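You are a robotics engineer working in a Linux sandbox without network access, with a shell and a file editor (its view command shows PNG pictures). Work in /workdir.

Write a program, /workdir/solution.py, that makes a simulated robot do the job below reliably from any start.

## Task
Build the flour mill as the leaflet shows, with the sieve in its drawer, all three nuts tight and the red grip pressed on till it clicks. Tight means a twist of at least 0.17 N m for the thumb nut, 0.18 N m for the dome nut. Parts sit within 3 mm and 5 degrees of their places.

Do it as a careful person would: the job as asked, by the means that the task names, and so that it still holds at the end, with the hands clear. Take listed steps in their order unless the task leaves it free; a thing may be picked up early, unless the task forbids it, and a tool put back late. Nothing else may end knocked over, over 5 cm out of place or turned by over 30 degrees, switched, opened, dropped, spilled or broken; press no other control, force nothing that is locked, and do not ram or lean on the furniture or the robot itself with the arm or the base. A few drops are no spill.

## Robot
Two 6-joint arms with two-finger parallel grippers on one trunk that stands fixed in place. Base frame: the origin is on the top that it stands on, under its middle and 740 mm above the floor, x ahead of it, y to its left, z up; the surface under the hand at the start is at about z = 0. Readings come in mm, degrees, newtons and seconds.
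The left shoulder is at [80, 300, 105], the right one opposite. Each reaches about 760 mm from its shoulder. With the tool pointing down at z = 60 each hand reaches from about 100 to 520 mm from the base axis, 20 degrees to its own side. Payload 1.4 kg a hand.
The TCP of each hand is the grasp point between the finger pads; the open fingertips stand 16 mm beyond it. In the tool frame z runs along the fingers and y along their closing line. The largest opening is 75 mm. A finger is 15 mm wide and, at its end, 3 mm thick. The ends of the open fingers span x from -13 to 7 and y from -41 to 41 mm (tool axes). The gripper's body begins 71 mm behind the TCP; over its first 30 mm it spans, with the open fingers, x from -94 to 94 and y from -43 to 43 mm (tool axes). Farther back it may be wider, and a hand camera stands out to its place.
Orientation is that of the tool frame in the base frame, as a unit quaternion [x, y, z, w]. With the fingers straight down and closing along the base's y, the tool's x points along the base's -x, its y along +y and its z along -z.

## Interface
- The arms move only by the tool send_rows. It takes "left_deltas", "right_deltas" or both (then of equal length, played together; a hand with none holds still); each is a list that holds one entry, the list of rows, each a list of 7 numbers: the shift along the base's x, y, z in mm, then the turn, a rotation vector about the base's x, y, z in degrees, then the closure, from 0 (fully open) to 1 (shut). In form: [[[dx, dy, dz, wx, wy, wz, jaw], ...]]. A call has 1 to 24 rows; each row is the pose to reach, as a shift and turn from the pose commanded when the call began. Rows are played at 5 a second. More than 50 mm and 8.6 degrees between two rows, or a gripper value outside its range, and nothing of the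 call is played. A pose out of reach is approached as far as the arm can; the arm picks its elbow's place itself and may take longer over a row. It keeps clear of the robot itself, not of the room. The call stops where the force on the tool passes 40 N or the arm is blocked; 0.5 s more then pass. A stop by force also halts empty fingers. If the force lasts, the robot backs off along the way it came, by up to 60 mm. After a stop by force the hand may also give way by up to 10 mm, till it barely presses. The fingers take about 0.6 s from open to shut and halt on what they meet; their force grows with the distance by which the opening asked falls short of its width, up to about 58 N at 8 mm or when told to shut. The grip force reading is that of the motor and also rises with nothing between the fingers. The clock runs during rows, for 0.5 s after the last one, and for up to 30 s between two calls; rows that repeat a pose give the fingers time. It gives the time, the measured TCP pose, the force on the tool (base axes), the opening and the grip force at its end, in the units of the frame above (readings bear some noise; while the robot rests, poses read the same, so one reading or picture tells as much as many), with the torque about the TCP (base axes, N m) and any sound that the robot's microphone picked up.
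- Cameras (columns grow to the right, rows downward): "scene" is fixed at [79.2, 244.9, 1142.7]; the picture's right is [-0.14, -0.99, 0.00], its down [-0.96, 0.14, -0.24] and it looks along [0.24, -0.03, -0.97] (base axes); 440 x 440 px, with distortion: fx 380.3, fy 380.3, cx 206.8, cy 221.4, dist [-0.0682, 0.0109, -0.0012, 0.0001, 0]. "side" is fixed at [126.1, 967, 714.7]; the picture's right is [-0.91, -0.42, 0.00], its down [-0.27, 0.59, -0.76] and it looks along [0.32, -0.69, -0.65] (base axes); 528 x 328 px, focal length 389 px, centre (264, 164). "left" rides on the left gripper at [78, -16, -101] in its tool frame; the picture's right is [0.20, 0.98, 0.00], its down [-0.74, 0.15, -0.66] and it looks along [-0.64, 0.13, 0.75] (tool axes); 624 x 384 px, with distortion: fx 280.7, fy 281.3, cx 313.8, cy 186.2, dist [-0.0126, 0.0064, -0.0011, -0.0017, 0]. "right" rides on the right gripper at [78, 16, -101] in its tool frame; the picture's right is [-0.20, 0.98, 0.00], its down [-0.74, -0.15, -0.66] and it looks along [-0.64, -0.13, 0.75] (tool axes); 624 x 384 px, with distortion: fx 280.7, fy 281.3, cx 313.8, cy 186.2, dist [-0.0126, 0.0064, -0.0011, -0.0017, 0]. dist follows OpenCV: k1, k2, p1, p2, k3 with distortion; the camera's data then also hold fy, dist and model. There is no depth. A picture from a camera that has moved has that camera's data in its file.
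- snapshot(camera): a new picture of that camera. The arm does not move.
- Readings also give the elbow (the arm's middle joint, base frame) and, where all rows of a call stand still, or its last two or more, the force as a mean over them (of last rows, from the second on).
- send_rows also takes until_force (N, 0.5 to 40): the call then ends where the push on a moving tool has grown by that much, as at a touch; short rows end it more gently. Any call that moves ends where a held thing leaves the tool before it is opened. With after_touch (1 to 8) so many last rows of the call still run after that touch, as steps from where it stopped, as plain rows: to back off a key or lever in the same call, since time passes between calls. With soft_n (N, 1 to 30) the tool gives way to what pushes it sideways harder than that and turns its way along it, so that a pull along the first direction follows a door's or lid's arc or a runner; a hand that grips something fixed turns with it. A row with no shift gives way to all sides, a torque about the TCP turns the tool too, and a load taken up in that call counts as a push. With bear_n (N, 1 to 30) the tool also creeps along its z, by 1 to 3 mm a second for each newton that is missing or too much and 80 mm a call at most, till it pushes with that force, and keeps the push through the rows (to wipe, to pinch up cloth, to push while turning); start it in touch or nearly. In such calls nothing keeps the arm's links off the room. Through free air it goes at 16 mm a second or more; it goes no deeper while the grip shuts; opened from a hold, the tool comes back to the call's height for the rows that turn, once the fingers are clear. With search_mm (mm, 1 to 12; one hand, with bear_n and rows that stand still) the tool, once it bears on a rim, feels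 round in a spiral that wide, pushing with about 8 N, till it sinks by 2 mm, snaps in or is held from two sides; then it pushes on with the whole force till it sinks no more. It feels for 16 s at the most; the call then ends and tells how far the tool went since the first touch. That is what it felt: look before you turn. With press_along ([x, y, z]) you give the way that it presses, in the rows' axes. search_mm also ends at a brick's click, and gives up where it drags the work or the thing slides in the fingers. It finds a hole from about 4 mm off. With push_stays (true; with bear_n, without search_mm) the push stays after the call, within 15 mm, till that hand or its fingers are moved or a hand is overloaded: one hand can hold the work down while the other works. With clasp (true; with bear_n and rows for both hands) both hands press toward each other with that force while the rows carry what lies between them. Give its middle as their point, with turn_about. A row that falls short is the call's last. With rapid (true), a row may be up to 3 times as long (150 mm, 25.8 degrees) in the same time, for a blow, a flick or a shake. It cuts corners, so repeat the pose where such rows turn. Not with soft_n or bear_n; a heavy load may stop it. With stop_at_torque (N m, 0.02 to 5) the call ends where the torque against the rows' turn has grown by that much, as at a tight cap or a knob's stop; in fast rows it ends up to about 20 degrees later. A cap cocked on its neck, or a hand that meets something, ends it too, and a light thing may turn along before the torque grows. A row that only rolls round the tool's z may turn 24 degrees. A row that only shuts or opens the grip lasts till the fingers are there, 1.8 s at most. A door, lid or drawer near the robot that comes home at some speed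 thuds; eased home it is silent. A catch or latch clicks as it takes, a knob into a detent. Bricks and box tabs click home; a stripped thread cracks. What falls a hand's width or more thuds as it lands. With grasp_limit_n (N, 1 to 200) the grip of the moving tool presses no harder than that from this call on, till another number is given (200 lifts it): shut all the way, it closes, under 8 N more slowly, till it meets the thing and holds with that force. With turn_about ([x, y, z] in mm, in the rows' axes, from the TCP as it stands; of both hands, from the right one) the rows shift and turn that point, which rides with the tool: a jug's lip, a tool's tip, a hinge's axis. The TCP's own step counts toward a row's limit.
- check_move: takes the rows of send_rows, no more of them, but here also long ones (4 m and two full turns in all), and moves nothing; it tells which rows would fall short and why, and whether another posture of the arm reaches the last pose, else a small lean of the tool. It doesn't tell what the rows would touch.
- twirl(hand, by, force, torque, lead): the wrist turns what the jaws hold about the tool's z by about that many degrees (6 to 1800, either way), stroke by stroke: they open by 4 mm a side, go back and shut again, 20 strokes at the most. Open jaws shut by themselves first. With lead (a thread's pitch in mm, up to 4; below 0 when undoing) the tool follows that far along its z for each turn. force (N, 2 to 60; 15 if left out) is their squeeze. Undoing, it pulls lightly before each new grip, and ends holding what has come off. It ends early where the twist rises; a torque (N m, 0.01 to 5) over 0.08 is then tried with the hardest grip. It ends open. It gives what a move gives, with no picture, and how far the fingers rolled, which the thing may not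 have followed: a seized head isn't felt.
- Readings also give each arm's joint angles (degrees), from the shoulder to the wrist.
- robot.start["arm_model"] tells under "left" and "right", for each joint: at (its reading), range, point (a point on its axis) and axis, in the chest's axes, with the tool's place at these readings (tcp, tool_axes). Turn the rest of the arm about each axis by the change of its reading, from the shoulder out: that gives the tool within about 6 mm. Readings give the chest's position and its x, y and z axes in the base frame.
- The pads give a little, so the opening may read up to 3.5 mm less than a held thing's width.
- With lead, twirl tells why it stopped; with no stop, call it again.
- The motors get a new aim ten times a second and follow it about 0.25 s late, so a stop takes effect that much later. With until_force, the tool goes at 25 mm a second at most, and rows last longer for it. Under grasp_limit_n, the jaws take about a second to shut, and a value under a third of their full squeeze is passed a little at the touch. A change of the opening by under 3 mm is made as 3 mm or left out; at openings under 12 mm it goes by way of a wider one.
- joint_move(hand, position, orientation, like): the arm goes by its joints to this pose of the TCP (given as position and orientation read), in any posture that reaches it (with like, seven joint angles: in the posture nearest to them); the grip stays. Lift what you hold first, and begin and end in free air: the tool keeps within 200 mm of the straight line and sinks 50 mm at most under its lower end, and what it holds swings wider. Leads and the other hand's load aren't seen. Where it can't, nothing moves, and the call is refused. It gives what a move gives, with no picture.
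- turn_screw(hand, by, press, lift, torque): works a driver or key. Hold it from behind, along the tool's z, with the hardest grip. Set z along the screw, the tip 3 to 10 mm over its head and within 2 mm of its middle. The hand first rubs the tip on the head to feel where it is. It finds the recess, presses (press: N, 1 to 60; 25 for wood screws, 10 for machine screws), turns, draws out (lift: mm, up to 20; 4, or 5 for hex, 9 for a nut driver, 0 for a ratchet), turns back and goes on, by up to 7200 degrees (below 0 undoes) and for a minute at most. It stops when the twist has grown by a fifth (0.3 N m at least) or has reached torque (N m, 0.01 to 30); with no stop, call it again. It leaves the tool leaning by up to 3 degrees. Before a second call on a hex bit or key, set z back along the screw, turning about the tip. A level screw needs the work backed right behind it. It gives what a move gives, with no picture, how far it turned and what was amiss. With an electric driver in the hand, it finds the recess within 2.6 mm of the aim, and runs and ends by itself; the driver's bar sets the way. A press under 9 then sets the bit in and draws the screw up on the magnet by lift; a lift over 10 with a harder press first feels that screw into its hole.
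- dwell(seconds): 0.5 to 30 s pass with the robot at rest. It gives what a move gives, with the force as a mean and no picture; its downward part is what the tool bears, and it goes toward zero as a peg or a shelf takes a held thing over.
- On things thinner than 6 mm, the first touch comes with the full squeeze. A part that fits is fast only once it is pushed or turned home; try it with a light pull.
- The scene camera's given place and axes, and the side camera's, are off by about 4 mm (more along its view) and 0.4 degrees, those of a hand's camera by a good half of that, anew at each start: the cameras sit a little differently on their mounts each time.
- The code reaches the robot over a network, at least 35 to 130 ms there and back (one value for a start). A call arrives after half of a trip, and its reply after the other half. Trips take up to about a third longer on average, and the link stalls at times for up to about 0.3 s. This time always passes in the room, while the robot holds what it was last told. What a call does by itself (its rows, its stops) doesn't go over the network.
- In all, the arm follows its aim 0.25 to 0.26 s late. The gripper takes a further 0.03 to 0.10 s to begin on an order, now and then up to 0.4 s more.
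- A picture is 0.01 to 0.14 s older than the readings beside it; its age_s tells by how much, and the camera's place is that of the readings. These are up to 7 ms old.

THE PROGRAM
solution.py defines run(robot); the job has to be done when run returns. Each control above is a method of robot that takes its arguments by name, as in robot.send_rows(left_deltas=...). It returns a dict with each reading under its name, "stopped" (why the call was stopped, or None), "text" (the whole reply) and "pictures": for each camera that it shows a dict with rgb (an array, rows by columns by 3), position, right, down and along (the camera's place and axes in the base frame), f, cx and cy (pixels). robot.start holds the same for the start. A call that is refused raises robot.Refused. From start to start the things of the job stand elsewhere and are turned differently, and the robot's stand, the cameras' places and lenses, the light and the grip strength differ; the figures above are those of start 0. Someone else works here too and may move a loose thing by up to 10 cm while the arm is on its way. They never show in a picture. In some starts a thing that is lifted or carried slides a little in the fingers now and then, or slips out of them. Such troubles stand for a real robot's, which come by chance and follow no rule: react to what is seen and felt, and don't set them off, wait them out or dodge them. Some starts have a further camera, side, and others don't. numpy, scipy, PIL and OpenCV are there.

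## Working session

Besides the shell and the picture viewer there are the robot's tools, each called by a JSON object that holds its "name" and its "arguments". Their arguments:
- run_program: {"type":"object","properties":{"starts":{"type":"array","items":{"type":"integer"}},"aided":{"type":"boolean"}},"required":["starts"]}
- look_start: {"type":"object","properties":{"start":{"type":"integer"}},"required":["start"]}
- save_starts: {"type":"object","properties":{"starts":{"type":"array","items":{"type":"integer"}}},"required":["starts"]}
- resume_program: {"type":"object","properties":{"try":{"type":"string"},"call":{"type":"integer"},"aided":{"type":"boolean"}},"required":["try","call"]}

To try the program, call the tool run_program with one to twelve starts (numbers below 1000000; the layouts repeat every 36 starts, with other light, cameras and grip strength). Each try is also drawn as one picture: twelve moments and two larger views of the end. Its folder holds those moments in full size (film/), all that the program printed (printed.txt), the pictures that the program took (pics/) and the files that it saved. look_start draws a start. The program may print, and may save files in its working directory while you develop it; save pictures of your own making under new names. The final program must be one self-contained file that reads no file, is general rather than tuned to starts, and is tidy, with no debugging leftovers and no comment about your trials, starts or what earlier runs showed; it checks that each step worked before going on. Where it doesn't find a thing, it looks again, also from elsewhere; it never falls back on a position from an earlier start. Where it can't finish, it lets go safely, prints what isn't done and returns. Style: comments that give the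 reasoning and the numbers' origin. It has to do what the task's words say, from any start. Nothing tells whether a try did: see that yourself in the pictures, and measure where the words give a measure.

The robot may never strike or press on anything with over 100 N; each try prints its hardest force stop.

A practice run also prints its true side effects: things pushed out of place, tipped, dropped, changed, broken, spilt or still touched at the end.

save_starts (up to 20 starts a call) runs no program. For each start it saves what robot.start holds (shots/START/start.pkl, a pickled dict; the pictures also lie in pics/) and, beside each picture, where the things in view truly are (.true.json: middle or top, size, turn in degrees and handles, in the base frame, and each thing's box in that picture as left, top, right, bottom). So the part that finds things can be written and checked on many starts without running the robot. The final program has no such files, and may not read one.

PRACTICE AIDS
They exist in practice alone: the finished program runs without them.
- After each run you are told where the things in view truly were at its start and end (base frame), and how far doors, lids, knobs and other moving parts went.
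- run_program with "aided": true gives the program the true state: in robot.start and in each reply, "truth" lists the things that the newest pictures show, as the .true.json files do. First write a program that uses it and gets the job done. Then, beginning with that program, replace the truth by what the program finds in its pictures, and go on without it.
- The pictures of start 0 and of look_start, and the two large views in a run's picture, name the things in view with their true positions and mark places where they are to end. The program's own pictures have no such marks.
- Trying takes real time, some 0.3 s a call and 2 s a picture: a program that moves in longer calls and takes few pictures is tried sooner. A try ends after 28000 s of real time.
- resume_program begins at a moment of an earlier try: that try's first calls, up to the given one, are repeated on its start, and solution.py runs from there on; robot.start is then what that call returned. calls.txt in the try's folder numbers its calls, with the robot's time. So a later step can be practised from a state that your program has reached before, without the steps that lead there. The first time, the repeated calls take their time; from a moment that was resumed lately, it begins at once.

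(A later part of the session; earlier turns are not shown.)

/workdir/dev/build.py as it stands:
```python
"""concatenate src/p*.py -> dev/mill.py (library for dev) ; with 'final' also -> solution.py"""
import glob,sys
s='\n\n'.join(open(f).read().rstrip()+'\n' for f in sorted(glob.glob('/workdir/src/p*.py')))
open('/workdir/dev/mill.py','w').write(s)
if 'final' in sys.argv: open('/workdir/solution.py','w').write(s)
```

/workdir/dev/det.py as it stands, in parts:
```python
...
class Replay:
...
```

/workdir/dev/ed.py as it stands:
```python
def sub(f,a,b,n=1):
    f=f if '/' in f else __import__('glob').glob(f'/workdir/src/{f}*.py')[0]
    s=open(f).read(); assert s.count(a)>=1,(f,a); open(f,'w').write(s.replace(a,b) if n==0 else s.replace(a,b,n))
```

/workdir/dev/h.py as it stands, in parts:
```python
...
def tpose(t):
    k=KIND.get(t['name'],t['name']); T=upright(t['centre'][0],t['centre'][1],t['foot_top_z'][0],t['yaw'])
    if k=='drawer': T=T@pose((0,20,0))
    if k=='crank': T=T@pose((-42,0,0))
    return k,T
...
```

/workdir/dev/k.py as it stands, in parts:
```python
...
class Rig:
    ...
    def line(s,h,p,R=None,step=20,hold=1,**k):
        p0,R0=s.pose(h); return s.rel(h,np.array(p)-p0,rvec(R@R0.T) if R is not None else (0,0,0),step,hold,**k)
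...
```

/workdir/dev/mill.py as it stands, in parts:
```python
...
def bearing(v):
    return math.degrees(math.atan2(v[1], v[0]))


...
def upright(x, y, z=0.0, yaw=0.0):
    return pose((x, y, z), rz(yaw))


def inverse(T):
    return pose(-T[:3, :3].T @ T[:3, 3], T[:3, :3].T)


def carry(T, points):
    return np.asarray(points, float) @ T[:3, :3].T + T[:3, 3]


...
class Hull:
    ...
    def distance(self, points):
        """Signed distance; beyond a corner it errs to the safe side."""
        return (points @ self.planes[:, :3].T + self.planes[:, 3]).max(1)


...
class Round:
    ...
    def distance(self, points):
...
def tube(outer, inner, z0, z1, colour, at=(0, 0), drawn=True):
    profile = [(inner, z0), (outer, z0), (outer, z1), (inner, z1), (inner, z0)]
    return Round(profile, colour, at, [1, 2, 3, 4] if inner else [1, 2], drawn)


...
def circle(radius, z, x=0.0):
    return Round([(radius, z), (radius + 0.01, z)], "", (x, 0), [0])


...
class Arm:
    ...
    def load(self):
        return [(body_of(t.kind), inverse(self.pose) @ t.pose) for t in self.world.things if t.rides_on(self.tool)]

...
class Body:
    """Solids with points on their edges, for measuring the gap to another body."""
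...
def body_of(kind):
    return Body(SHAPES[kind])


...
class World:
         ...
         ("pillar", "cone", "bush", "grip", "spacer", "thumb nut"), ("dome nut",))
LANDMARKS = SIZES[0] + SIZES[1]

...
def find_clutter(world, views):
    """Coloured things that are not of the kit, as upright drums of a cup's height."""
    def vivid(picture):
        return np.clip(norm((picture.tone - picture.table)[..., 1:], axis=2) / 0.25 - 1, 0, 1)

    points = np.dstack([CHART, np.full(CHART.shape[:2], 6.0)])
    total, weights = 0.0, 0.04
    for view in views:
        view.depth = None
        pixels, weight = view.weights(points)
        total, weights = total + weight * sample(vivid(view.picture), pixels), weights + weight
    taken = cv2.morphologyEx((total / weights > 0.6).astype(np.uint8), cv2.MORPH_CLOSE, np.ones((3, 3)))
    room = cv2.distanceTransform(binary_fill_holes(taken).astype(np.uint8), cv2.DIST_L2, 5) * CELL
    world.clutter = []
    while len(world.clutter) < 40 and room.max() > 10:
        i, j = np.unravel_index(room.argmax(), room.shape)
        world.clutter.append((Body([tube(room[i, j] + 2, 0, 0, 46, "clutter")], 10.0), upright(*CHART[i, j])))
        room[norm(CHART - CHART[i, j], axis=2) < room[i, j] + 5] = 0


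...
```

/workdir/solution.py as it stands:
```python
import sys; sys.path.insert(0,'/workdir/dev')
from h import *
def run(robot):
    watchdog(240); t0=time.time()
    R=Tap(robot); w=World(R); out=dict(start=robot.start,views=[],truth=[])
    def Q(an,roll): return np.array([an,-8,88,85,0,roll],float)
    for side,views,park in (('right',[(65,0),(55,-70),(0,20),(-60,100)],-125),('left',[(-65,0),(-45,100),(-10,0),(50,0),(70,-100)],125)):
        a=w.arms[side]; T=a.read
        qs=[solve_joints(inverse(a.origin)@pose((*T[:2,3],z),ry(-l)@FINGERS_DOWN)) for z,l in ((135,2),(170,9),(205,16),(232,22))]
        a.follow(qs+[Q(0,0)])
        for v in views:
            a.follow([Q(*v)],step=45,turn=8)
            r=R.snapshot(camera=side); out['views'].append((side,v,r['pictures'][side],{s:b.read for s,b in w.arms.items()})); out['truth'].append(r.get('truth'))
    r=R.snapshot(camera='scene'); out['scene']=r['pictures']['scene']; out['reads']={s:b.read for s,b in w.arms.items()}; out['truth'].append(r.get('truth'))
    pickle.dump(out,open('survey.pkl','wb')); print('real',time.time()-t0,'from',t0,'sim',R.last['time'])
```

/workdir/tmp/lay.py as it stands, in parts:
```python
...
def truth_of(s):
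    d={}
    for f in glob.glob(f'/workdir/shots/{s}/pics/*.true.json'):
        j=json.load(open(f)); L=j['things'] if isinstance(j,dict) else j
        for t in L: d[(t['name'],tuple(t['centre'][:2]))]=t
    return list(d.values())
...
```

View /workdir/tmp/m.png

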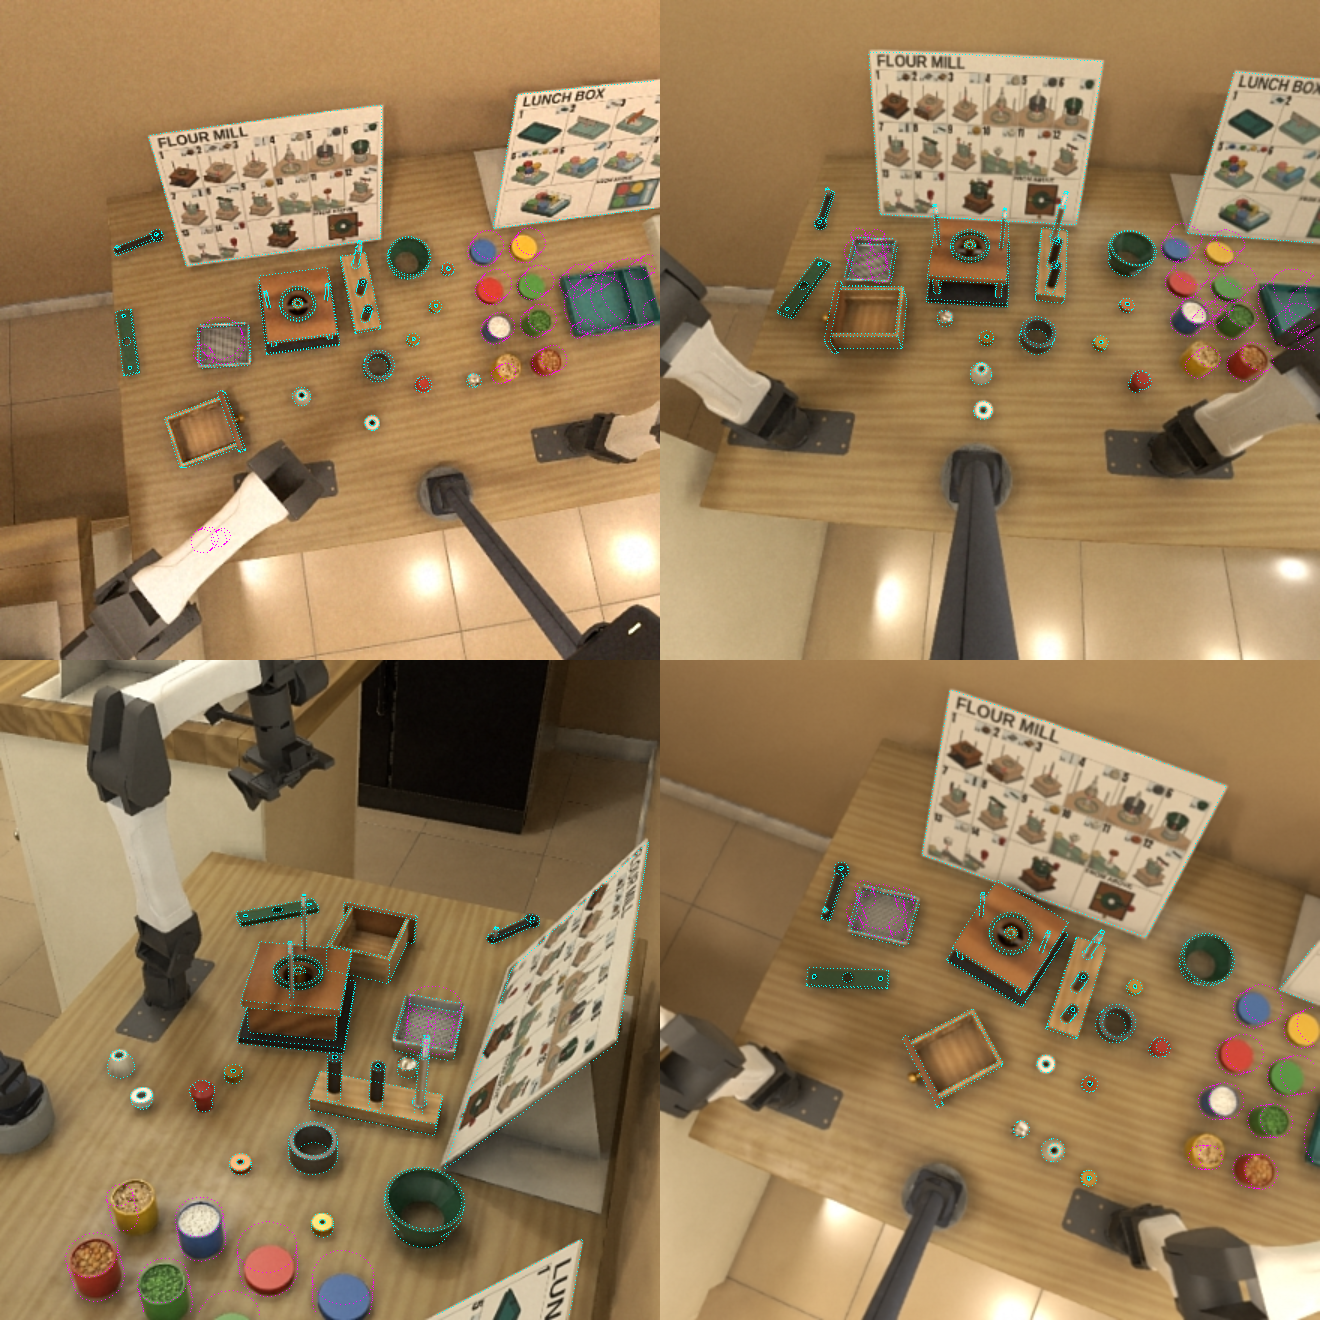

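```bash
cd /workdir; export PYTHONPATH=$PYTHONPATH:/workdir/tmp:/workdir/dev:/workdir/src OMP_NUM_THREADS=1; python - <<'E'
from ed import sub
sub('p62','''    while len(world.clutter) < 40 and room.max() > 10:
        i, j = np.unravel_index(room.argmax(), room.shape)
        world.clutter.append((Body([tube(room[i, j] + 2, 0, 0, 46, "clutter")], 10.0), upright(*CHART[i, j])))
        room[norm(CHART - CHART[i, j], axis=2) < room[i, j] + 5] = 0
''','''    while room.max() > 10:
        i, j = np.unravel_index(room.argmax(), room.shape)
        T = upright(*CHART[i, j])
        gap = min((body_of(t.kind).distance(carry(inverse(t.pose), T[None, :3, 3]), 999)
                   for t in world.things if t.known and t.kind != "leaflet"), default=0)
        if 8 < gap < 200:  # farther from the kit the hands do not go down
            world.clutter.append((Body([tube(room[i, j] + 2, 0, 0, 46, "clutter")], 10.0), T))
        room[norm(CHART - CHART[i, j], axis=2) < room[i, j] + 5] = 0
''')
sub('p62','LANDMARKS = SIZES[0] + SIZES[1]','LANDMARKS = ("leaflet", "case", "drawer", "sieve", "rack", "bridge", "hopper", "ring")')
E
cat src/p70_handle.py src/p75_fetch.py
```

```text
# ----------------------------------------------------------------------------
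# Taking hold of things and carrying them.
# ----------------------------------------------------------------------------

# A hold: where the fingertips go in the thing's frame, which way the fingers lean, the width between
# them, and the least, best and greatest lean. The arm reaches the top of the mill only with the hand
# leaning outward, and a part keeps the lean it was picked with; the camera would meet the table
# beyond some 40 degrees.
Hold = collections.namedtuple("Hold", "point yaws width leans")
HOLDS = {
    # The case is turned by its green seat, with a rod passing between the fingers.
    "case": [Hold((0, 0, 75.0), (-24, -12, 0, 12, 24, 156, 168, 180, 192, 204), 69.4, (20, 20, 20))],
    # The inner finger goes into the sieve and clamps its wall to the drawer's front.
    "drawer": [Hold((0, -65.5, 34), (0, 180), 13.0, (-10, 5, 35))],
    "sieve": [Hold((x, 0, 8), (90, -90), 2.0, (0, 15, 45)) for x in (-42.5, 42.5)]
    + [Hold((0, y, 8), (0, 180), 2.0, (0, 15, 45)) for y in (-51.5, 51.5)],
    "shaft": [Hold((0, 0, 66), (0,), 11.4, (15, 25, 55))],
    "cone": [Hold((0, 0, 1.8), (0,), 35.4, (10, 35, 45))],
    "ring": [Hold((0, 0, 19), (0,), 60.0, (10, 45, 50))],
    "hopper": [Hold((0, y, 36), (0,), 3.5, (10, 30, 45)) for y in (-42.3, 42.3)],
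    "pillar": [Hold((0, 0, 57), (0,), 17.0, (10, 30, 45))],
    "bridge": [Hold((0, 0, 1.8), (0, 180), 30.0, (10, 35, 40))],
    "thumb nut": [Hold((0, 0, 2.2), (0,), 24.0, (10, 30, 40))],
    "bush": [Hold((0, 0, 9), (0,), 28.0, (10, 30, 40))],
    "spacer": [Hold((0, 0, 1.8), (0,), 26.0, (10, 30, 40))],
    "crank": [Hold((0, 0, 1.8), (0, 180, -25, 25, 155, 205), 24.0, (10, 35, 40)),
              Hold((CRANK_PIN_X, 0, 12.0), range(0, 360, 30), 8.0, (10, 30, 45))],
    "dome nut": [Hold((0, 0, 2.5), (0,), 25.0, (10, 35, 40))],
    "grip": [Hold((0, 0, 20), (0,), 31.6, (10, 35, 45))],
}
Grasp = collections.namedtuple("Grasp", "pose width cost")  # the tool's pose in the thing's frame


def leaning(point, yaw, lean):
    """The tool's pose with the fingers leaning toward `yaw` and their lowest corner at the point's
    height, set back so that the point's plumb line runs well inside their faces."""
    axes = rz(yaw) @ ry(-lean) @ FINGERS_DOWN
    back = float(np.clip(FINGER_FRONT - lean / 8, 2.8, FINGER_FRONT))
    return pose(np.array(point, float) - heading(yaw) * back - axes @ (FINGER_FRONT, 0, FINGER_TIP), axes)


def grasps(kind):
    return [Grasp(leaning(hold.point, yaw, lean), hold.width, abs(lean - hold.leans[1]) / 10)
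            for hold in HOLDS[kind] for yaw in hold.yaws for lean in range(hold.leans[0], hold.leans[2] + 1, 5)]


def spins(kind):
    """The turns about its axis that leave a thing looking the same."""
    return range(0, 360, 15) if kind in ROUND else (0, 180) if kind in ("bridge", "sieve") else (0,)


def spun(angle):
    return upright(0, 0, 0, angle)


def lifted(T, height):
    return shifted(T, UP * height)


def opened(width, play):
    return min(FULL_OPENING, width + 2 * play)


def joint_cost(arm, poses):
    """0 for poses that the arm takes with ease, more near the ends of its joints, infinite beyond."""
    qs = [arm.joints_for(T) for T in poses]
    room = min(joint_room(q) for q in qs)
    if room < 3:
        return math.inf, qs
    return max(0, 12 - room) / 4 + (abs(qs[0][5]) + abs(qs[0][4])) / 90, qs


def gap_cost(gap):
    return math.inf if gap < 2.5 else max(0.0, 12 - gap) ** 2 / 20


def cheapest(choices, extra):
    """Of (cost, choice) pairs the one that is cheapest with extra(choice) added, which is slow to find."""
    best = (math.inf, None)
    for cost, choice in sorted(choices, key=lambda item: item[0]):
        if cost >= best[0]:
            break
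        cost += extra(choice)
        if cost < best[0]:
            best = (cost, choice)
    return best


PICK_HEIGHTS = (0, 15, 35, 60)


def plan_pick(space, kind, T, grasp):
    """The cost of taking a thing at T with this grasp, and the spin at which that is."""
    choices = []
    for spin in (spins(kind) if kind in ROUND else (0,)):
        cost, qs = joint_cost(space.arm, [lifted(T @ spun(spin) @ grasp.pose, h) for h in PICK_HEIGHTS])
        choices.append((cost, (spin, qs)))
    opening = opened(grasp.width, 8)
    cost, choice = cheapest(choices, lambda c: gap_cost(min(space.gap(q, opening, tips=False) for q in c[1])))
    return cost, choice and choice[0]


def settle(arm, goal, point, sideways, up=1.0, tries=6):
    """Bring a point of the tool to where it is at the goal pose. The joints stick and then slip by
    about a millimetre, so this takes a few pushes."""
    for attempt in range(tries):
        miss = carry(goal, point) - carry(arm.pose, point)
        askew = norm(difference(goal, arm.pose)[3:])
        landed = attempt > 1 and -2 < miss[2] < 0  # the fingertips may be on the table already
        if norm(miss[:2]) < sideways and (abs(miss[2]) < up or landed) and askew < 1.5:
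            return True
        # Small turns are left alone: correcting them would set more joints slipping.
        arm.push(goal if askew > 1.0 else shifted(arm.pose, miss * (1.0 if attempt < 3 else 0.7)))
    return False


def reach_for(arm, thing, grasp, spin, heights):
    """Bring the open fingers down round a thing, measuring it again from each of the heights."""
    def goal(height=0.0):
        return lifted(thing.pose @ spun(spin) @ grasp.pose, height)

    arm.grip(opened(grasp.width, 8))
    arm.travel(goal(heights[0]))
    for n, height in enumerate(heights):
        if n and arm.move(goal(height), step=10, until_force=14):
            raise Trouble(f"the fingers met something over the {thing.kind}")
        if not arm.world.look(arm, thing, extra=1 if n else 2):
            raise Trouble(f"the {thing.kind} is not where it was")
    settle(arm, goal(), (FINGER_FRONT, 0, FINGER_TIP), 1.2, 0.7)


def shut_on(arm, thing, grasp, spin=0):
    width = arm.grip(0)
    if abs(width - grasp.width + 1) > 4:
        raise Trouble(f"the fingers closed on {width:.0f} mm, which is not the {thing.kind}")
    thing.local = thing.local @ spun(spin)
    thing.hand_to(arm.tool)
    arm.held, arm.clasp = thing, width


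def pick(arm, thing, grasp, spin):
    """Take a thing up from where it stands and check that it came along."""
    world = arm.world
    reach_for(arm, thing, grasp, spin, (PICK_HEIGHTS[-1], 22, 3))
    shut_on(arm, thing, grasp, spin)
    centre_in_fingers(arm, thing, grasp)
    world.look(arm, thing, extra=0)
    arm.move(lifted(arm.pose, 30), step=10)
    thing.loosen([0.3, 0.3, 0.3, 1.0, 1.0, 0.5])
    if not world.look(arm, thing, extra=0):
        raise Trouble(f"the {thing.kind} did not come along")
    if thing.place[2] < 28:
        arm.move(lifted(arm.pose, 35 - thing.place[2]), step=10)


def centre_in_fingers(arm, thing, grasp):
    """Shutting moves the thing to the middle between the fingers and squares it to their faces."""
    belief = thing.belief
    to_thing = adjoint(inverse(thing.local))
    free = to_thing @ np.diag([0.3, 4.0, 0.3, 3.0, 0.5, 3.0])
    belief.cov[thing.rows, thing.rows] += free @ free.T
    link = adjoint(thing.local) @ belief.link(thing, arm.tool)
    miss = difference(inverse(thing.local @ grasp.pose), np.eye(4))
    weight = np.diag(np.array([0, 1 / 0.3, 0, 1 / 0.6, 0, 0 if thing.kind in ROUND else 1 / 0.8]) ** 2)
    if thing.kind in ROUND:  # only its axis is squared, which leans in the tool's frame
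        about = np.r_[0, 0, 0, np.cross(thing.local[:3, 2], (0, 1, 0))]
        weight[3, 3] = 0
        weight += np.outer(about, about) / 0.6 ** 2
    belief.learn(link, weight, weight @ miss)


def put_down(arm, thing, T):
    """Stand the held thing on the table at T."""
    world = arm.world

    def goal(height):
        return lifted(T @ inverse(thing.local), height)

    arm.travel(goal(30))
    if not world.look(arm, thing):
        raise Trouble(f"the {thing.kind} is not in the fingers")
    arm.move(goal(4), step=8)
    arm.push(goal(0), step=3)
    arm.send(arm.line_to(lifted(arm.aim, -5), 3))
    place, yaw = thing.place, yaw_of(thing.pose)
    arm.grip(opened(arm.width, 7))
    arm.held = None
    thing.put(None, upright(*place[:2], 0, yaw), lying(thing.kind, 2, 3))
    arm.move(lifted(arm.pose, 45))
    world.look(arm, thing)
# ----------------------------------------------------------------------------
# Getting a part into the building hand, by way of a free spot if need be.
# ----------------------------------------------------------------------------


def pick_options(space, thing, choices, wanted=1):
    """Of (cost, grasp, ...) choices the cheapest that can be taken now, as (cost, spin, choice)."""
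    options = []
    for choice in sorted(choices, key=lambda c: c[0]):
        if len(options) >= wanted and choice[0] >= options[wanted - 1][0]:
            break
        cost, spin = plan_pick(space, thing.kind, thing.pose, choice[1])
        if cost < math.inf:
            options = sorted(options + [(cost + choice[0], spin, choice)], key=lambda o: o[0])
    return options[:wanted]


def free_spots(world, thing, reserved):
    """(cost, pose) for places round the building arm where the thing would stand well clear of all else."""
    arm, body = world.builder, body_of(thing.kind)
    space = Space(arm, [thing], reserved)
    for x, y in itertools.product(range(130, 490, 25), range(-525, 526, 25)):
        far = norm((x, y) - arm.origin[:2, 3])
        if not 190 < far < 560 or norm((x, y) - world.other(arm).origin[:2, 3]) < 190:
            continue
        for yaw in (0,) if thing.kind in ROUND else range(0, 360, 30):
            T = upright(x, y, 0, yaw)
            T = shifted(T, -T[:3, :3] @ body.middle * (1, 1, 0))
            gap = space.gap_of(body, T, 45.0)
            if gap < -body.reach / 3:
                break
            if gap > 12:
                yield (45 - gap) / 8 + abs(far - 330) / 100, T


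def relay(world, thing, wanted, reserved=()):
    """Move a thing, with either arm, to where the building arm can take it by one of the wanted grasps."""
    kind = thing.kind
    spaces = {arm: Space(arm, [thing]) for arm in world.arms.values()}
    picks = [(cost + 3 * (arm is not world.builder), arm, grasp, spin) for arm, space in spaces.items()
             for cost, spin, (_, grasp) in pick_options(space, thing, [(g.cost / 2, g) for g in grasps(kind)], 4)]
    if not picks:
        raise Trouble(f"neither hand gets at the {kind}")

    def extra(T):
        # A place from which none of the wanted grasps works is still of use as a step on the way.
        after = pick_options(spaces[world.builder], Standing(kind, T), [(g.cost, g) for g in wanted])
        ways = [(cost + put, arm, grasp, spin, put_spin) for cost, arm, grasp, spin in picks
                for put, put_spin in [plan_pick(spaces[arm], kind, T, grasp)]]
        best[id(T)] = min(ways, key=lambda way: way[0])
        return best[id(T)][0] + (after[0][0] if after else 40)

    def rough(T):
        """What the joints alone say of a place."""
        carrier = min(cost + joint_costs(arm, kind, T, grasp) for cost, arm, grasp, _ in picks)
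        return carrier, min(40, *(g.cost + joint_costs(world.builder, kind, T, g) for g in wanted))

    best, choices = {}, []
    spots = sorted(free_spots(world, thing, reserved), key=lambda spot: spot[0])
    for cost, T in spots:
        carrier, after = rough(T)
        if carrier < math.inf:
            choices.append((cost + carrier + after, cost, T))
        if sum(c[0] < 30 for c in choices) > 40:
            break
    scored = [(cost + extra(T), n, T) for n, (_, cost, T) in enumerate(sorted(choices, key=lambda c: c[0])[:14])]
    if not scored or min(scored)[0] == math.inf:
        raise Trouble(f"no free spot for the {kind}")
    T = min(scored)[2]
    _, arm, grasp, spin, put_spin = best[id(T)]
    world.note("relay", kind, arm.side, T[:2, 3], round(yaw_of(T)), round(180 - lean_of(grasp.pose)), round(min(scored)[0], 1))
    pick(arm, thing, grasp, spin)
    put_down(arm, thing, T @ spun(put_spin))
    return arm


Standing = collections.namedtuple("Standing", "kind pose")


def joint_costs(arm, kind, T, grasp):
    """The joints' cost of a grasp on a thing at T, with a round thing facing the arm."""
    if kind in ROUND:
        T = pose(T[:3, 3], rz(arm.radial(T[:3, 3])))
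    return joint_cost(arm, [T @ grasp.pose, lifted(T @ grasp.pose, PICK_HEIGHTS[-1])])[0]
```

```bash
cd /workdir; cat src/p80_fit.py src/p82_drawer.py src/p85_screw.py src/p87_crank.py src/p90_site.py
```

```text
# ----------------------------------------------------------------------------
# Lowering parts into their places.
# ----------------------------------------------------------------------------

# A seat: the height of a part's foot when it is home and its place there, in the frame of what it goes
# on; the heights at which that foot meets something that it has to slip over or into; how far above
# the seat it may be let go; and for a nut how far it has to be screwed down, and the thread's pitch.
Seat = collections.namedtuple("Seat", "kind z gates x y on drop thread pitch", defaults=(0, 0, "case", 0, 0, 0))
SHAFT_FOOT = 64.8
SHAFT_TOP, SHOULDER_TOP = SHAFT_FOOT + SHAFT_LENGTH, SHAFT_FOOT + 103
SIEVE_SEAT = Seat("sieve", 24, (46,), y=-8.5, on="drawer", drop=20)
CRANK_SEAT = Seat("crank", SHOULDER_TOP + 9, (SHAFT_TOP,))
DOME_SEAT = Seat("dome nut", SHOULDER_TOP + 20, (SHAFT_TOP,), thread=8, pitch=1.25)
GRIP_SEAT = Seat("grip", 10, (CRANK_PIN_TOP,), x=CRANK_PIN_X, on="crank", thread=2)
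NUT_SEATS = [Seat("thumb nut", 156, (ROD_TOP,), x=x, thread=6, pitch=1.0) for x in (ROD_X, -ROD_X)]
STACK = [
    Seat("shaft", SHAFT_FOOT, (BEARING_TOP,)),
    Seat("cone", 86.8, (SHAFT_TOP, SHOULDER_TOP), drop=32),
    Seat("ring", DECK, (SHAFT_TOP, 81.3), drop=2),
    Seat("hopper", 94, (SHAFT_TOP, 102)),
    *(Seat("pillar", DECK, (ROD_TOP,), x=x, drop=16) for x in (ROD_X, -ROD_X)),
    Seat("bridge", 146, (SHAFT_TOP, ROD_TOP)),
    *NUT_SEATS,
    Seat("bush", 147, (SHAFT_TOP, SHOULDER_TOP, 156)),
    Seat("spacer", SHOULDER_TOP, (SHAFT_TOP,)),
    CRANK_SEAT, DOME_SEAT, GRIP_SEAT,
]


def seated(seat, spin=0.0, above=0.0):
    return upright(seat.x, seat.y, seat.z + above, spin)


def plan_put(space, seat, base, grasp, turns):
    """The cost of lowering a part with this grasp onto a base at that pose, at the best of the
    (cost, spin) turns; then that spin and the height of letting go."""
    T, top = base @ seated(seat, 0, seat.thread), seat.gates[0] - seat.z - seat.thread + 16
    heights = np.r_[np.arange(top, seat.drop + 8, -16), np.arange(seat.drop, -1, -2 if seat.drop < 30 else -4)]
    choices = [(cost + joint_cost(space.arm, [lifted(T @ spun(spin) @ grasp.pose, h) for h in (top, 0)])[0], spin)
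               for cost, spin in turns]
    lowest = {}

    def extra(spin):
        best, least = math.inf, 15.0
        for h in heights:
            # Seated, the fingertips are close over the part below: judge from 3 mm higher.
            q = space.arm.joints_for(lifted(T @ spun(spin) @ grasp.pose, h + 3))
            least = min(least, space.gap(q, opened(grasp.width, 3)) if q is not None else 0)
            if gap_cost(least) == math.inf:
                break
            if h <= seat.drop and gap_cost(least) + h / 6 < best:
                best, lowest[spin] = gap_cost(least) + h / 6, h
        return best

    cost, spin = cheapest(choices, extra)
    return cost, spin, lowest.get(spin)


def feel_in(arm, point, along, twist=0.0):
    """Bear lightly one way and sweep a spiral across it: a part goes in where it passes its hole.
    The joints' friction takes up the first 3 mm or so of the spiral's radius."""
    centre, about = arm.aim, carry(arm.aim, point)
    across = np.linalg.svd(along[None])[2][1:]
    aims = []
    for k in range(22):
        aim = turned(centre, UP * twist * math.sin(k / 2), about)
        aims.append(arm.pressing(shifted(aim, heading(45 * k)[:2] @ across * (1.5 + k / 4)), point, along * 1.5))
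    arm.send([between(centre, aims[0], 0.5), *aims, centre])


def lower(arm, thing, seat, spin, release):
    """Thread the held part down to its seat, or to so far above it."""
    world = arm.world
    base, shaft = world.the(seat.on), world.the("shaft")
    over_shaft = SHAFT_TOP in seat.gates
    if over_shaft:  # it leans by up to a degree in the play of its bearing
        shaft.put(base, seated(STACK[0]), [0.2, 0.2, 0.3, 0.7, 0.7, 0])

    def goal(z, gate):
        T = base.pose @ upright(seat.x, seat.y, z, spin)
        if gate in (SHAFT_TOP, SHOULDER_TOP):
            T[:3, 3] = carry(shaft.pose, UP * (z - SHAFT_FOOT))
        return T @ inverse(thing.local)

    def through(gate):
        return carry(inverse(base.pose), thing.place)[2] < max(gate - 3.5, end + 1.5)

    def look(*more):
        thing.loosen([0.1, 0.1, 0.1, 0.3, 0.3, 0.2])
        world.look(arm, thing, base, *more)
        if not world.seen[thing]:
            raise Trouble(f"the {thing.kind} is not in the fingers")

    arm.travel(goal(seat.gates[0] + 16, None))
    look(*[shaft][:over_shaft])
    end = seat.z + seat.thread + release
    for gate in seat.gates:
        for attempt in range(4):
            if through(gate):
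                break
            (arm.move if attempt else arm.push)(goal(gate + 5, gate), step=6)
            look(*[shaft][:gate == SHAFT_TOP])
            settle(arm, goal(gate + 2.5, gate), thing.local[:3, 3], 0.6, 1.5)
            world.note("aligned", difference(arm.pose @ thing.local, goal(gate, gate) @ thing.local))
            arm.glide(lifted(arm.aim, -10), 1.5)
            world.note("sank to", difference(arm.pose @ thing.local, goal(gate, gate) @ thing.local))
            if not through(gate):
                feel_in(arm, thing.local[:3, 3], -UP, 0 if thing.kind in ROUND else 2)
                world.note("felt", difference(arm.pose @ thing.local, goal(gate, gate) @ thing.local))
        if not through(gate):
            raise Trouble(f"the {thing.kind} does not go on")
    if carry(inverse(base.pose), thing.place)[2] > end + 2:
        arm.push(goal(end + 1, seat.gates[-1]), step=4)
    arm.glide(shifted(arm.aim, (goal(end, seat.gates[-1]) - arm.pose)[:3, 3] * UP - UP * (0 if release else 3)), 3)
    look()
    world.note("end", difference(thing.pose, base.pose @ upright(seat.x, seat.y, end, spin)))


def let_go(arm, thing, seat, spin):
    """Open the fingers and see that the part is down on its seat, or on its thread."""
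    world = arm.world
    base, width = world.the(seat.on), arm.width
    arm.held = None
    thing.hand_to(base)
    left, rest = thing.local, seated(seat, spin, seat.thread)
    # The aim lies beyond the seat; the hand must not sink by that much once it is open.
    arm.glide(lifted(arm.aim, max(0.0, arm.read[2, 3] - arm.aim[2, 3] - 1)), 5)
    arm.grip(opened(width, 4))
    if seat is CRANK_SEAT:  # its weight tips it in the play of its hole
        thing.put(base, rest @ pose(UP, ry(8)), [1.5, 1.5, 0.7, 2, 2, 4])
    else:
        play = 1.2 if seat.gates == (SHAFT_TOP,) else 0.4
        thing.put(base, rest, [play, play, 1.2, 0.7, 0.7, 0 if thing.kind in ROUND else 1.0])
    arm.withdraw(10)
    world.look(arm, thing, base)
    off = difference(thing.local, rest)
    world.note("seated", world.seen[thing], off)
    arm.withdraw(max(25, seat.gates[0] - left[2, 3]))
    if seat is CRANK_SEAT:
        return world.seen[thing] and off[2] < 4
    return world.seen[thing] and off[2] < 2.6 and norm(off[3:5]) < 4
# ----------------------------------------------------------------------------
# The drawer. It is carried in as far as the fingers fit under the case's top
# plate, and then pushed home by its knob.
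# ----------------------------------------------------------------------------

DRAWER_OUT, DRAWER_LET_GO = 135.0, 34.0  # how far it stands out: clear of the case's foot, and at the end
DRAWER_LIFT = 2.8  # half of the room that it has above it in the case


def in_lane(out, above=DRAWER_LIFT):
    return pose((0, -out, FLOOR + above))


def behind_knob(grasp, out):
    """The pose, in the case's frame, of shut fingers that touch the knob of a drawer that is so far out."""
    return in_lane(out, 0) @ shifted(grasp.pose, (0, -27.5, -16))


def lane_poses(grasp):
    """The tool's poses, in the case's frame, all through putting the drawer in."""
    return ([in_lane(DRAWER_OUT, above) @ grasp.pose for above in (25, DRAWER_LIFT)]
            + [in_lane(out) @ grasp.pose for out in (85, DRAWER_LET_GO)]
            + [in_lane(DRAWER_LET_GO, 35) @ grasp.pose, behind_knob(grasp, DRAWER_LET_GO + 10), behind_knob(grasp, 0)])


def plan_lane(space, case, grasp):
    cost, qs = joint_cost(space.arm, [case @ T for T in lane_poses(grasp)])
    if cost == math.inf:
        return cost
    return cost + gap_cost(min(space.gap(q, opening) for q, opening in zip(qs, (13, 13, 13, 21, 21, 0, 0))))


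def slide_in(arm, grasp):
    """Carry the held drawer into the case."""
    world = arm.world
    case, drawer = world.the("case"), world.the("drawer")

    def goal(out, above=DRAWER_LIFT):
        return case.pose @ in_lane(out, above) @ inverse(drawer.local)

    def out():
        return -carry(inverse(case.pose), drawer.place)[1]

    def look():
        drawer.loosen([0.2, 0.2, 0.2, 0.4, 0.4, 0.4])
        case.loosen(lying("case", 0.3, 0.2))
        if not world.look(arm, drawer, case):
            raise Trouble("the drawer is not seen at the case")
        world.note("drawer", difference(drawer.pose, case.pose @ in_lane(0)))

    arm.travel(goal(DRAWER_OUT, 25))
    look()
    mouth = 112  # here the drawer's back comes to the case's walls
    for attempt in range(5):
        arm.move(goal(mouth + 12), step=6)
        look()
        back = carry(drawer.local, (0, 50, 23))
        settle(arm, goal(mouth + 4), back, 0.7, 1.0)
        arm.glide(shifted(arm.aim, case.pose[:3, 1] * 14), 2)
        if out() > mouth - 5:
            feel_in(arm, back, case.pose[:3, 1])
        if out() < mouth - 5:
            break
    else:
        raise Trouble("the drawer does not go into the case")
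    for stop in (80, 55, DRAWER_LET_GO):
        arm.push(goal(stop), step=5, until_force=8)
        look()
    if out() > DRAWER_LET_GO + 20:
        raise Trouble("the drawer sticks")
    arm.glide(lifted(arm.aim, -5), 2)
    stands = out()
    arm.held = None
    drawer.put(case, in_lane(stands, 0), [0.8, 2, 0.3, 0.3, 0.3, 0.8])
    arm.grip(opened(arm.width, 4))
    arm.withdraw(35)


def push_home(arm, grasp):
    world = arm.world
    case, drawer = world.the("case"), world.the("drawer")
    arm.grip(0)
    for force in (3.5, 4.5, 6):  # the case itself slides at about 8 N
        arm.travel(case.pose @ behind_knob(grasp, 10 - drawer.local[1, 3]))
        arm.move(case.pose @ behind_knob(grasp, 0), step=4)
        arm.glide(arm.pressing(arm.aim, UP * 8, case.pose[:3, 1] * force), 4)
        arm.move(case.pose @ behind_knob(grasp, 10), step=8)
        arm.withdraw(20)
        drawer.put(case, in_lane(0, 0), [0.8, 3, 0.3, 0.3, 0.3, 0.5])
        case.loosen(lying("case", 1, 0.5))
        seen = world.look(arm, drawer, case)
        world.note("home", seen, difference(drawer.local, in_lane(0, 0)))
        if seen and drawer.local[1, 3] > -1.5:
            return
    raise Trouble("the drawer does not shut")
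# ----------------------------------------------------------------------------
# Nuts. The hand can't point straight down at the top of the mill, so the whole
# arm swings the leaning fingers about the thread, stroke by stroke.
# ----------------------------------------------------------------------------

NUT_HOLD = 3.5  # the fingertips stay this far over the nut's foot, clear of what it is screwed down on
NUT_PLAY = 6.0  # on the way back each finger stands off by this much
SNUG, TIGHT = 0.11, 0.24  # N m: the first firm rise, and a third over the twist that is asked for
FINGER_TIGHT = 36  # degrees from snug to where the fingers slip on the nut, at about 0.35 N m


def plan_stroke(space, kind, T):
    """The grasp and the first and last spin of the longest clockwise stroke round a nut at T."""
    best = (None, 0, 0)
    opening = opened(HOLDS[kind][0].width, NUT_PLAY)
    facing = round(space.arm.radial(T[:3, 3]) - yaw_of(T))
    for lean in (30, 35, 25, 40, 45):
        grasp, first = leaning((0, 0, NUT_HOLD), 0, lean), None
        for spin in range(facing + 80, facing - 85, -5):
            qs = [space.arm.joints_for(lifted(T @ spun(spin) @ grasp, h)) for h in (-8, 3, 12)]
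            if min(map(joint_room, qs)) < 5 or space.gap(qs[1], opening, enough=8) < 4:
                first = None
                continue
            first = spin if first is None else first
            if first - spin > best[1] - best[2]:
                best = (grasp, first, spin)
    return best


class Spanner:
    """One arm's strokes on one nut."""

    def __init__(self, arm, nut):
        self.arm, self.nut = arm, nut
        self.grasp, self.first, self.last = plan_stroke(Space(arm, [nut]), nut.kind, nut.pose)
        if self.first - self.last < 40:
            raise Trouble(f"no room to turn the {nut.kind}")
        self.width = HOLDS[nut.kind][0].width
        self.open = opened(self.width, NUT_PLAY)

    def goal(self, spin, height=0.0):
        return lifted(self.nut.pose @ spun(spin) @ self.grasp, height)

    def spin(self):
        return self.first + wrap(yaw_of(inverse(self.nut.pose) @ self.arm.pose @ inverse(self.grasp)) - self.first)

    def arc(self, start, end, height=0.0):
        """Rows of up to 20 degrees; the last is repeated, as rapid rows cut corners."""
        spins = np.linspace(start, end, int(abs(end - start) / 20.01) + 2)[1:]
        return [self.arm.aim_for(self.goal(spin, height)) for spin in (*spins, end)]

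    def line_up(self):
        if not self.arm.world.look(self.arm, self.nut):
            raise Trouble(f"the {self.nut.kind} is not on its thread")
        settle(self.arm, self.goal(self.first), (FINGER_FRONT, 0, FINGER_TIP), 2.2, 1.6, tries=2)

    def spin_down(self, press):
        """A quick stroke and back, for a nut that runs freely."""
        forth, back = [self.arm.aim] + self.arc(self.first, self.last, -press), self.arc(self.last, self.first)
        back.insert(0, forth[-1])
        return self.arm.send(forth + back, [0] * len(forth) + [self.open] * len(back), rapid=True)

    def twist(self, by, torque=None):
        """Grip and turn till the torque is met; tells the turn made and whether it was."""
        arm, start = self.arm, self.spin()
        if abs(arm.grip(0) - self.width + 1) > 3:
            raise Trouble(f"the fingers missed the {self.nut.kind}")
        if torque:
            stopped = arm.send(self.arc(start, start - by), rapid=True, stop_at_torque=torque)
        else:
            stopped = arm.send([arm.aim_for(self.goal(start - turn)) for turn in np.linspace(0, by, 9)])
        arm.world.note("torque", np.round(arm.torque, 2).tolist())
        end = self.spin()
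        back = [arm.aim] + self.arc(end, self.first)
        arm.send(back, [self.open] * len(back), rapid=True)
        return start - end, "torque" in (stopped or "")


def screw_down(arm, nut, seat):
    """Run a nut that sits on its thread down to its seat and tighten it."""
    spanner = Spanner(arm, nut)
    stroke = spanner.first - spanner.last
    arm.world.note("stroke", round(180 - lean_of(spanner.grasp)), spanner.first, spanner.last)

    def sink(turn):
        nut.local = lifted(nut.local, -turn / 360 * seat.pitch)
        nut.loosen([0, 0, 0.25, 0, 0, 0])

    arm.grip(spanner.open)
    arm.travel(spanner.goal(spanner.first, 25))
    arm.world.look(arm, nut)
    arm.move(spanner.goal(spanner.first), step=8)
    for n in range(int(16 * 360 / stroke)):
        left = nut.local[2, 3] - seat.z
        if n % 3 == 0 or left < 1.8:
            spanner.line_up()
            left = nut.local[2, 3] - seat.z
        arm.world.note("left", round(left, 2))
        # The pictures give the height to half a millimetre; within that of the seat, go by feel.
        if left > 0.8 + stroke / 360 * seat.pitch:
            spanner.spin_down(6 if n < 3 else 0)  # some 3 N of push, till the thread has caught
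            sink(stroke)
            continue
        turn, snug = spanner.twist(stroke, SNUG)
        arm.world.note("twist", round(turn), snug)
        sink(turn)
        if snug:
            spanner.twist(FINGER_TIGHT)
            turn, tight = spanner.twist(20, TIGHT)
            arm.world.note("check", round(turn), tight)
            if tight and turn < 8:
                arm.move(lifted(arm.pose, 30))
                return
    raise Trouble(f"the {nut.kind} does not get tight")
# ----------------------------------------------------------------------------
# The crank. The shaft turns along with the dome nut, so the other hand holds
# the crank's pin meanwhile.
# ----------------------------------------------------------------------------


def steadying(world, T):
    """(cost, grasp) choices for the helping hand on the pin of a crank at T, judged by the joints and
    by how far round the shaft the hand stays from the building arm."""
    helper = world.other(world.builder)
    for lean, yaw in itertools.product(range(35, 80, 10), range(0, 360, 15)):
        point = np.array([CRANK_PIN_X, 0, 12.5]) + heading(yaw) * lean / 12  # a flat hand takes it deeper
        grasp = Grasp(leaning(point, yaw, lean), 8.0, 0)
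        cost, _ = joint_cost(helper, [lifted(T @ grasp.pose, h) for h in (0, 45)])
        palm = carry(T @ grasp.pose, (0, 0, -130)) - T[:3, 3]
        apart = abs(wrap(bearing(palm) - bearing(world.builder.origin[:3, 3] - T[:3, 3])))
        if cost < math.inf:
            yield cost + max(0, 125 - apart) / 8 + lean / 40, grasp


def steady_crank(world):
    helper, crank = world.other(world.builder), world.the("crank")
    space = Space(helper, [crank])

    def extra(grasp):
        return gap_cost(min(space.gap(helper.joints_for(lifted(crank.pose @ grasp.pose, h)), 24) for h in (0, 20, 45)))

    cost, grasp = cheapest(steadying(world, crank.pose), extra)
    if grasp is None:
        raise Trouble("the other hand can't get at the crank")
    world.note("steady", cost, round(180 - lean_of(grasp.pose)), round(yaw_of(crank.pose @ grasp.pose)))
    reach_for(helper, crank, grasp, 0, (45, 20, 8))
    if not 4 < helper.grip(0) < 11:
        raise Trouble("the fingers missed the crank's pin")
def shift_case(arm, grasp, goal):
    """Slide the case to the goal pose. It weighs more than a hand may lift, so the hand only takes
    half of the weight, which halves the friction."""
    world = arm.world
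    case = world.the("case")
    reach_for(arm, case, grasp, 0, (60, 25, 10))
    shut_on(arm, case, grasp)
    level = arm.aim[2, 3]
    arm.send(arm.line_to(lifted(arm.aim, 26), 10))  # the arm gives about 0.45 N for each mm
    for _ in range(4):
        miss = goal[:3, 3] - case.place
        turn = wrap(yaw_of(goal) - yaw_of(case.pose))
        if norm(miss[:2]) < 5 and abs(turn) < 3:
            break
        n = int(max(norm(miss[:2]) / 8, abs(turn) / 3)) + 1
        centre = carry(arm.read, case.local[:3, 3])
        arm.send([shifted(turned(arm.aim, UP * turn * k / n, centre), miss * (1, 1, 0) * k / n)
                  for k in [*range(1, n + 1), n]])
        case.loosen([1.5, 1.5, 1.5, 2, 2, 2 + abs(turn) / 4])
        world.look(arm, case)
    arm.send(arm.line_to(pose((*arm.read[:2, 3], level), arm.read[:3, :3]), 10))
    arm.grip(FULL_OPENING)
    arm.held = None
    case.put(None, upright(*case.place[:2], 0, yaw_of(case.pose)), lying("case", 3, 3))
    world.look(arm, case)
    arm.move(lifted(arm.pose, 60))
    world.look(arm, case)
```

```bash
cd /workdir; export PYTHONPATH=$PYTHONPATH:/workdir/tmp:/workdir/dev:/workdir/src OMP_NUM_THREADS=1; python dev/build.py; cat tmp/lay.py | head -20; ls shots | tr '\n' ' '; cat > dev/draw.py <<'E'
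from h import *
COL={'case':(40,80,160),'drawer':(90,160,220),'sieve':(160,160,160),'rack':(100,200,200),'bridge':(0,130,0),'hopper':(0,160,0),'crank':(0,0,0),'leaflet':(200,200,200),'grip':(0,0,255),'ring':(90,90,90)}
def draw(things,clutter=(),marks=(),s=0.3,title=''):
    im=np.full((int(720*s),int(1300*s),3),255,np.uint8)
    def px(P): P=np.atleast_2d(P); return np.c_[(780-P[:,1])*s,(690-P[:,0])*s].round().astype(np.int32)
    for y in(-300,300):
        cv2.fillPoly(im,[px([(24,y-103),(98,y-103),(98,y+103),(24,y+103)])],(120,120,120))
    for r in (270,400): cv2.circle(im,tuple(px((60,300))[0]),int(r*s),(255,200,200),1)
    for k,T in things:
        cv2.fillPoly(im,[cv2.convexHull(px(carry(T,body_of(k).points)))],COL.get(k,(200,100,0)))
        if k in('case','drawer'): cv2.line(im,*map(tuple,px(carry(T,[(0,0,0),(0,-95,0)]))),(0,0,255),2)
    for r,T in clutter: cv2.circle(im,tuple(px(T[:2,3])[0]),int(r*s),(255,0,255),1)
    for k,T in marks:
        cv2.polylines(im,[cv2.convexHull(px(carry(T,body_of(k).points)))],True,(255,0,0),1)
        if k in('case',): cv2.line(im,*map(tuple,px(carry(T,[(0,0,0),(0,-95,0)]))),(255,0,0),1)
    cv2.putText(im,title,(3,im.shape[0]-5),0,0.45,(0,0,0)); im[:,0]=im[0]=0
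    return im
def sheet(ims,cols,name='/workdir/tmp/m.png'):
    ims=ims+[ims[0]*0]*(-len(ims)%cols); cv2.imwrite(name,np.vstack([np.hstack(ims[i:i+cols]) for i in range(0,len(ims),cols)]))
E
```

```text
from h import *
def truth_of(s):
    d={}
    for f in glob.glob(f'/workdir/shots/{s}/pics/*.true.json'):
        j=json.load(open(f)); L=j['things'] if isinstance(j,dict) else j
        for t in L: d[(t['name'],tuple(t['centre'][:2]))]=t
    return list(d.values())
if __name__=='__main__':
    names=collections.Counter()
    im=np.full((1000,1500,3),255,np.uint8)
    def px(x,y): return (int(750-y),int(800-x))
    cols={}
    rng=np.random.default_rng(1)
    for s in range(36):
        for t in truth_of(s):
            names[t['name']]+=1
            k=KIND.get(t['name'],t['name'])
            c=cols.setdefault(k,tuple(int(v) for v in rng.integers(0,220,3))) if k in SHAPES else (200,200,200)
            cv2.circle(im,px(*t['centre'][:2]),4,c,-1)
            if k in SHAPES: cv2.putText(im,k[:3],px(*t['centre'][:2]),0,0.35,c,1)
0 1 10 11 12 13 14 15 16 17 18 19 2 20 21 22 23 24 25 26 27 28 29 3 30 31 32 33 34 35 36 37 38 39 4 5 6 7 8 9 
```

```bash
cd /workdir; export PYTHONPATH=$PYTHONPATH:/workdir/tmp:/workdir/dev:/workdir/src OMP_NUM_THREADS=1; cat > tmp/t.py <<'E'
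from draw import *
from lay import truth_of
from det import Replay
ims=[]; L={}
for s in range(36):
    tr=truth_of(s); st=pickle.load(open(f'/workdir/shots/{s}/start.pkl','rb')); w=World(Replay(dict(start=st)))
    th=[tpose(t) for t in tr]; cl=[(max(t['size'][:2])/2 if max(t['size'][:2])<70 else min(t['size'][:2])/2,T) for t,(k,T) in zip(tr,th) if k not in SHAPES]
    th=[(k,T) for k,T in th if k in SHAPES]
    try:
        sh=[T[:3,3] for k,T in th if k=='shaft'][0]; ps=sorted((T[:3,3] for k,T in th if k=='pillar'),key=lambda p:norm(p-sh))
        th.insert(0,('rack',upright(ps[0][0],ps[0][1],0,bearing(sh-ps[1])-90)))
    except IndexError: print(s,'no rack')
    miss=collections.Counter(KIT)-collections.Counter(k for k,T in th); 
    if set(miss)-{'leaflet','grip'}: print(s,'missing',set(miss)-{'leaflet','grip'})
    L[s]=th,cl
    ims.append(draw(th,cl,title=str(s)))
sheet(ims,5); pickle.dump(L,open('/workdir/tmp/lay36.pkl','wb'))
E
python tmp/t.py
```

```text
(no output)
```

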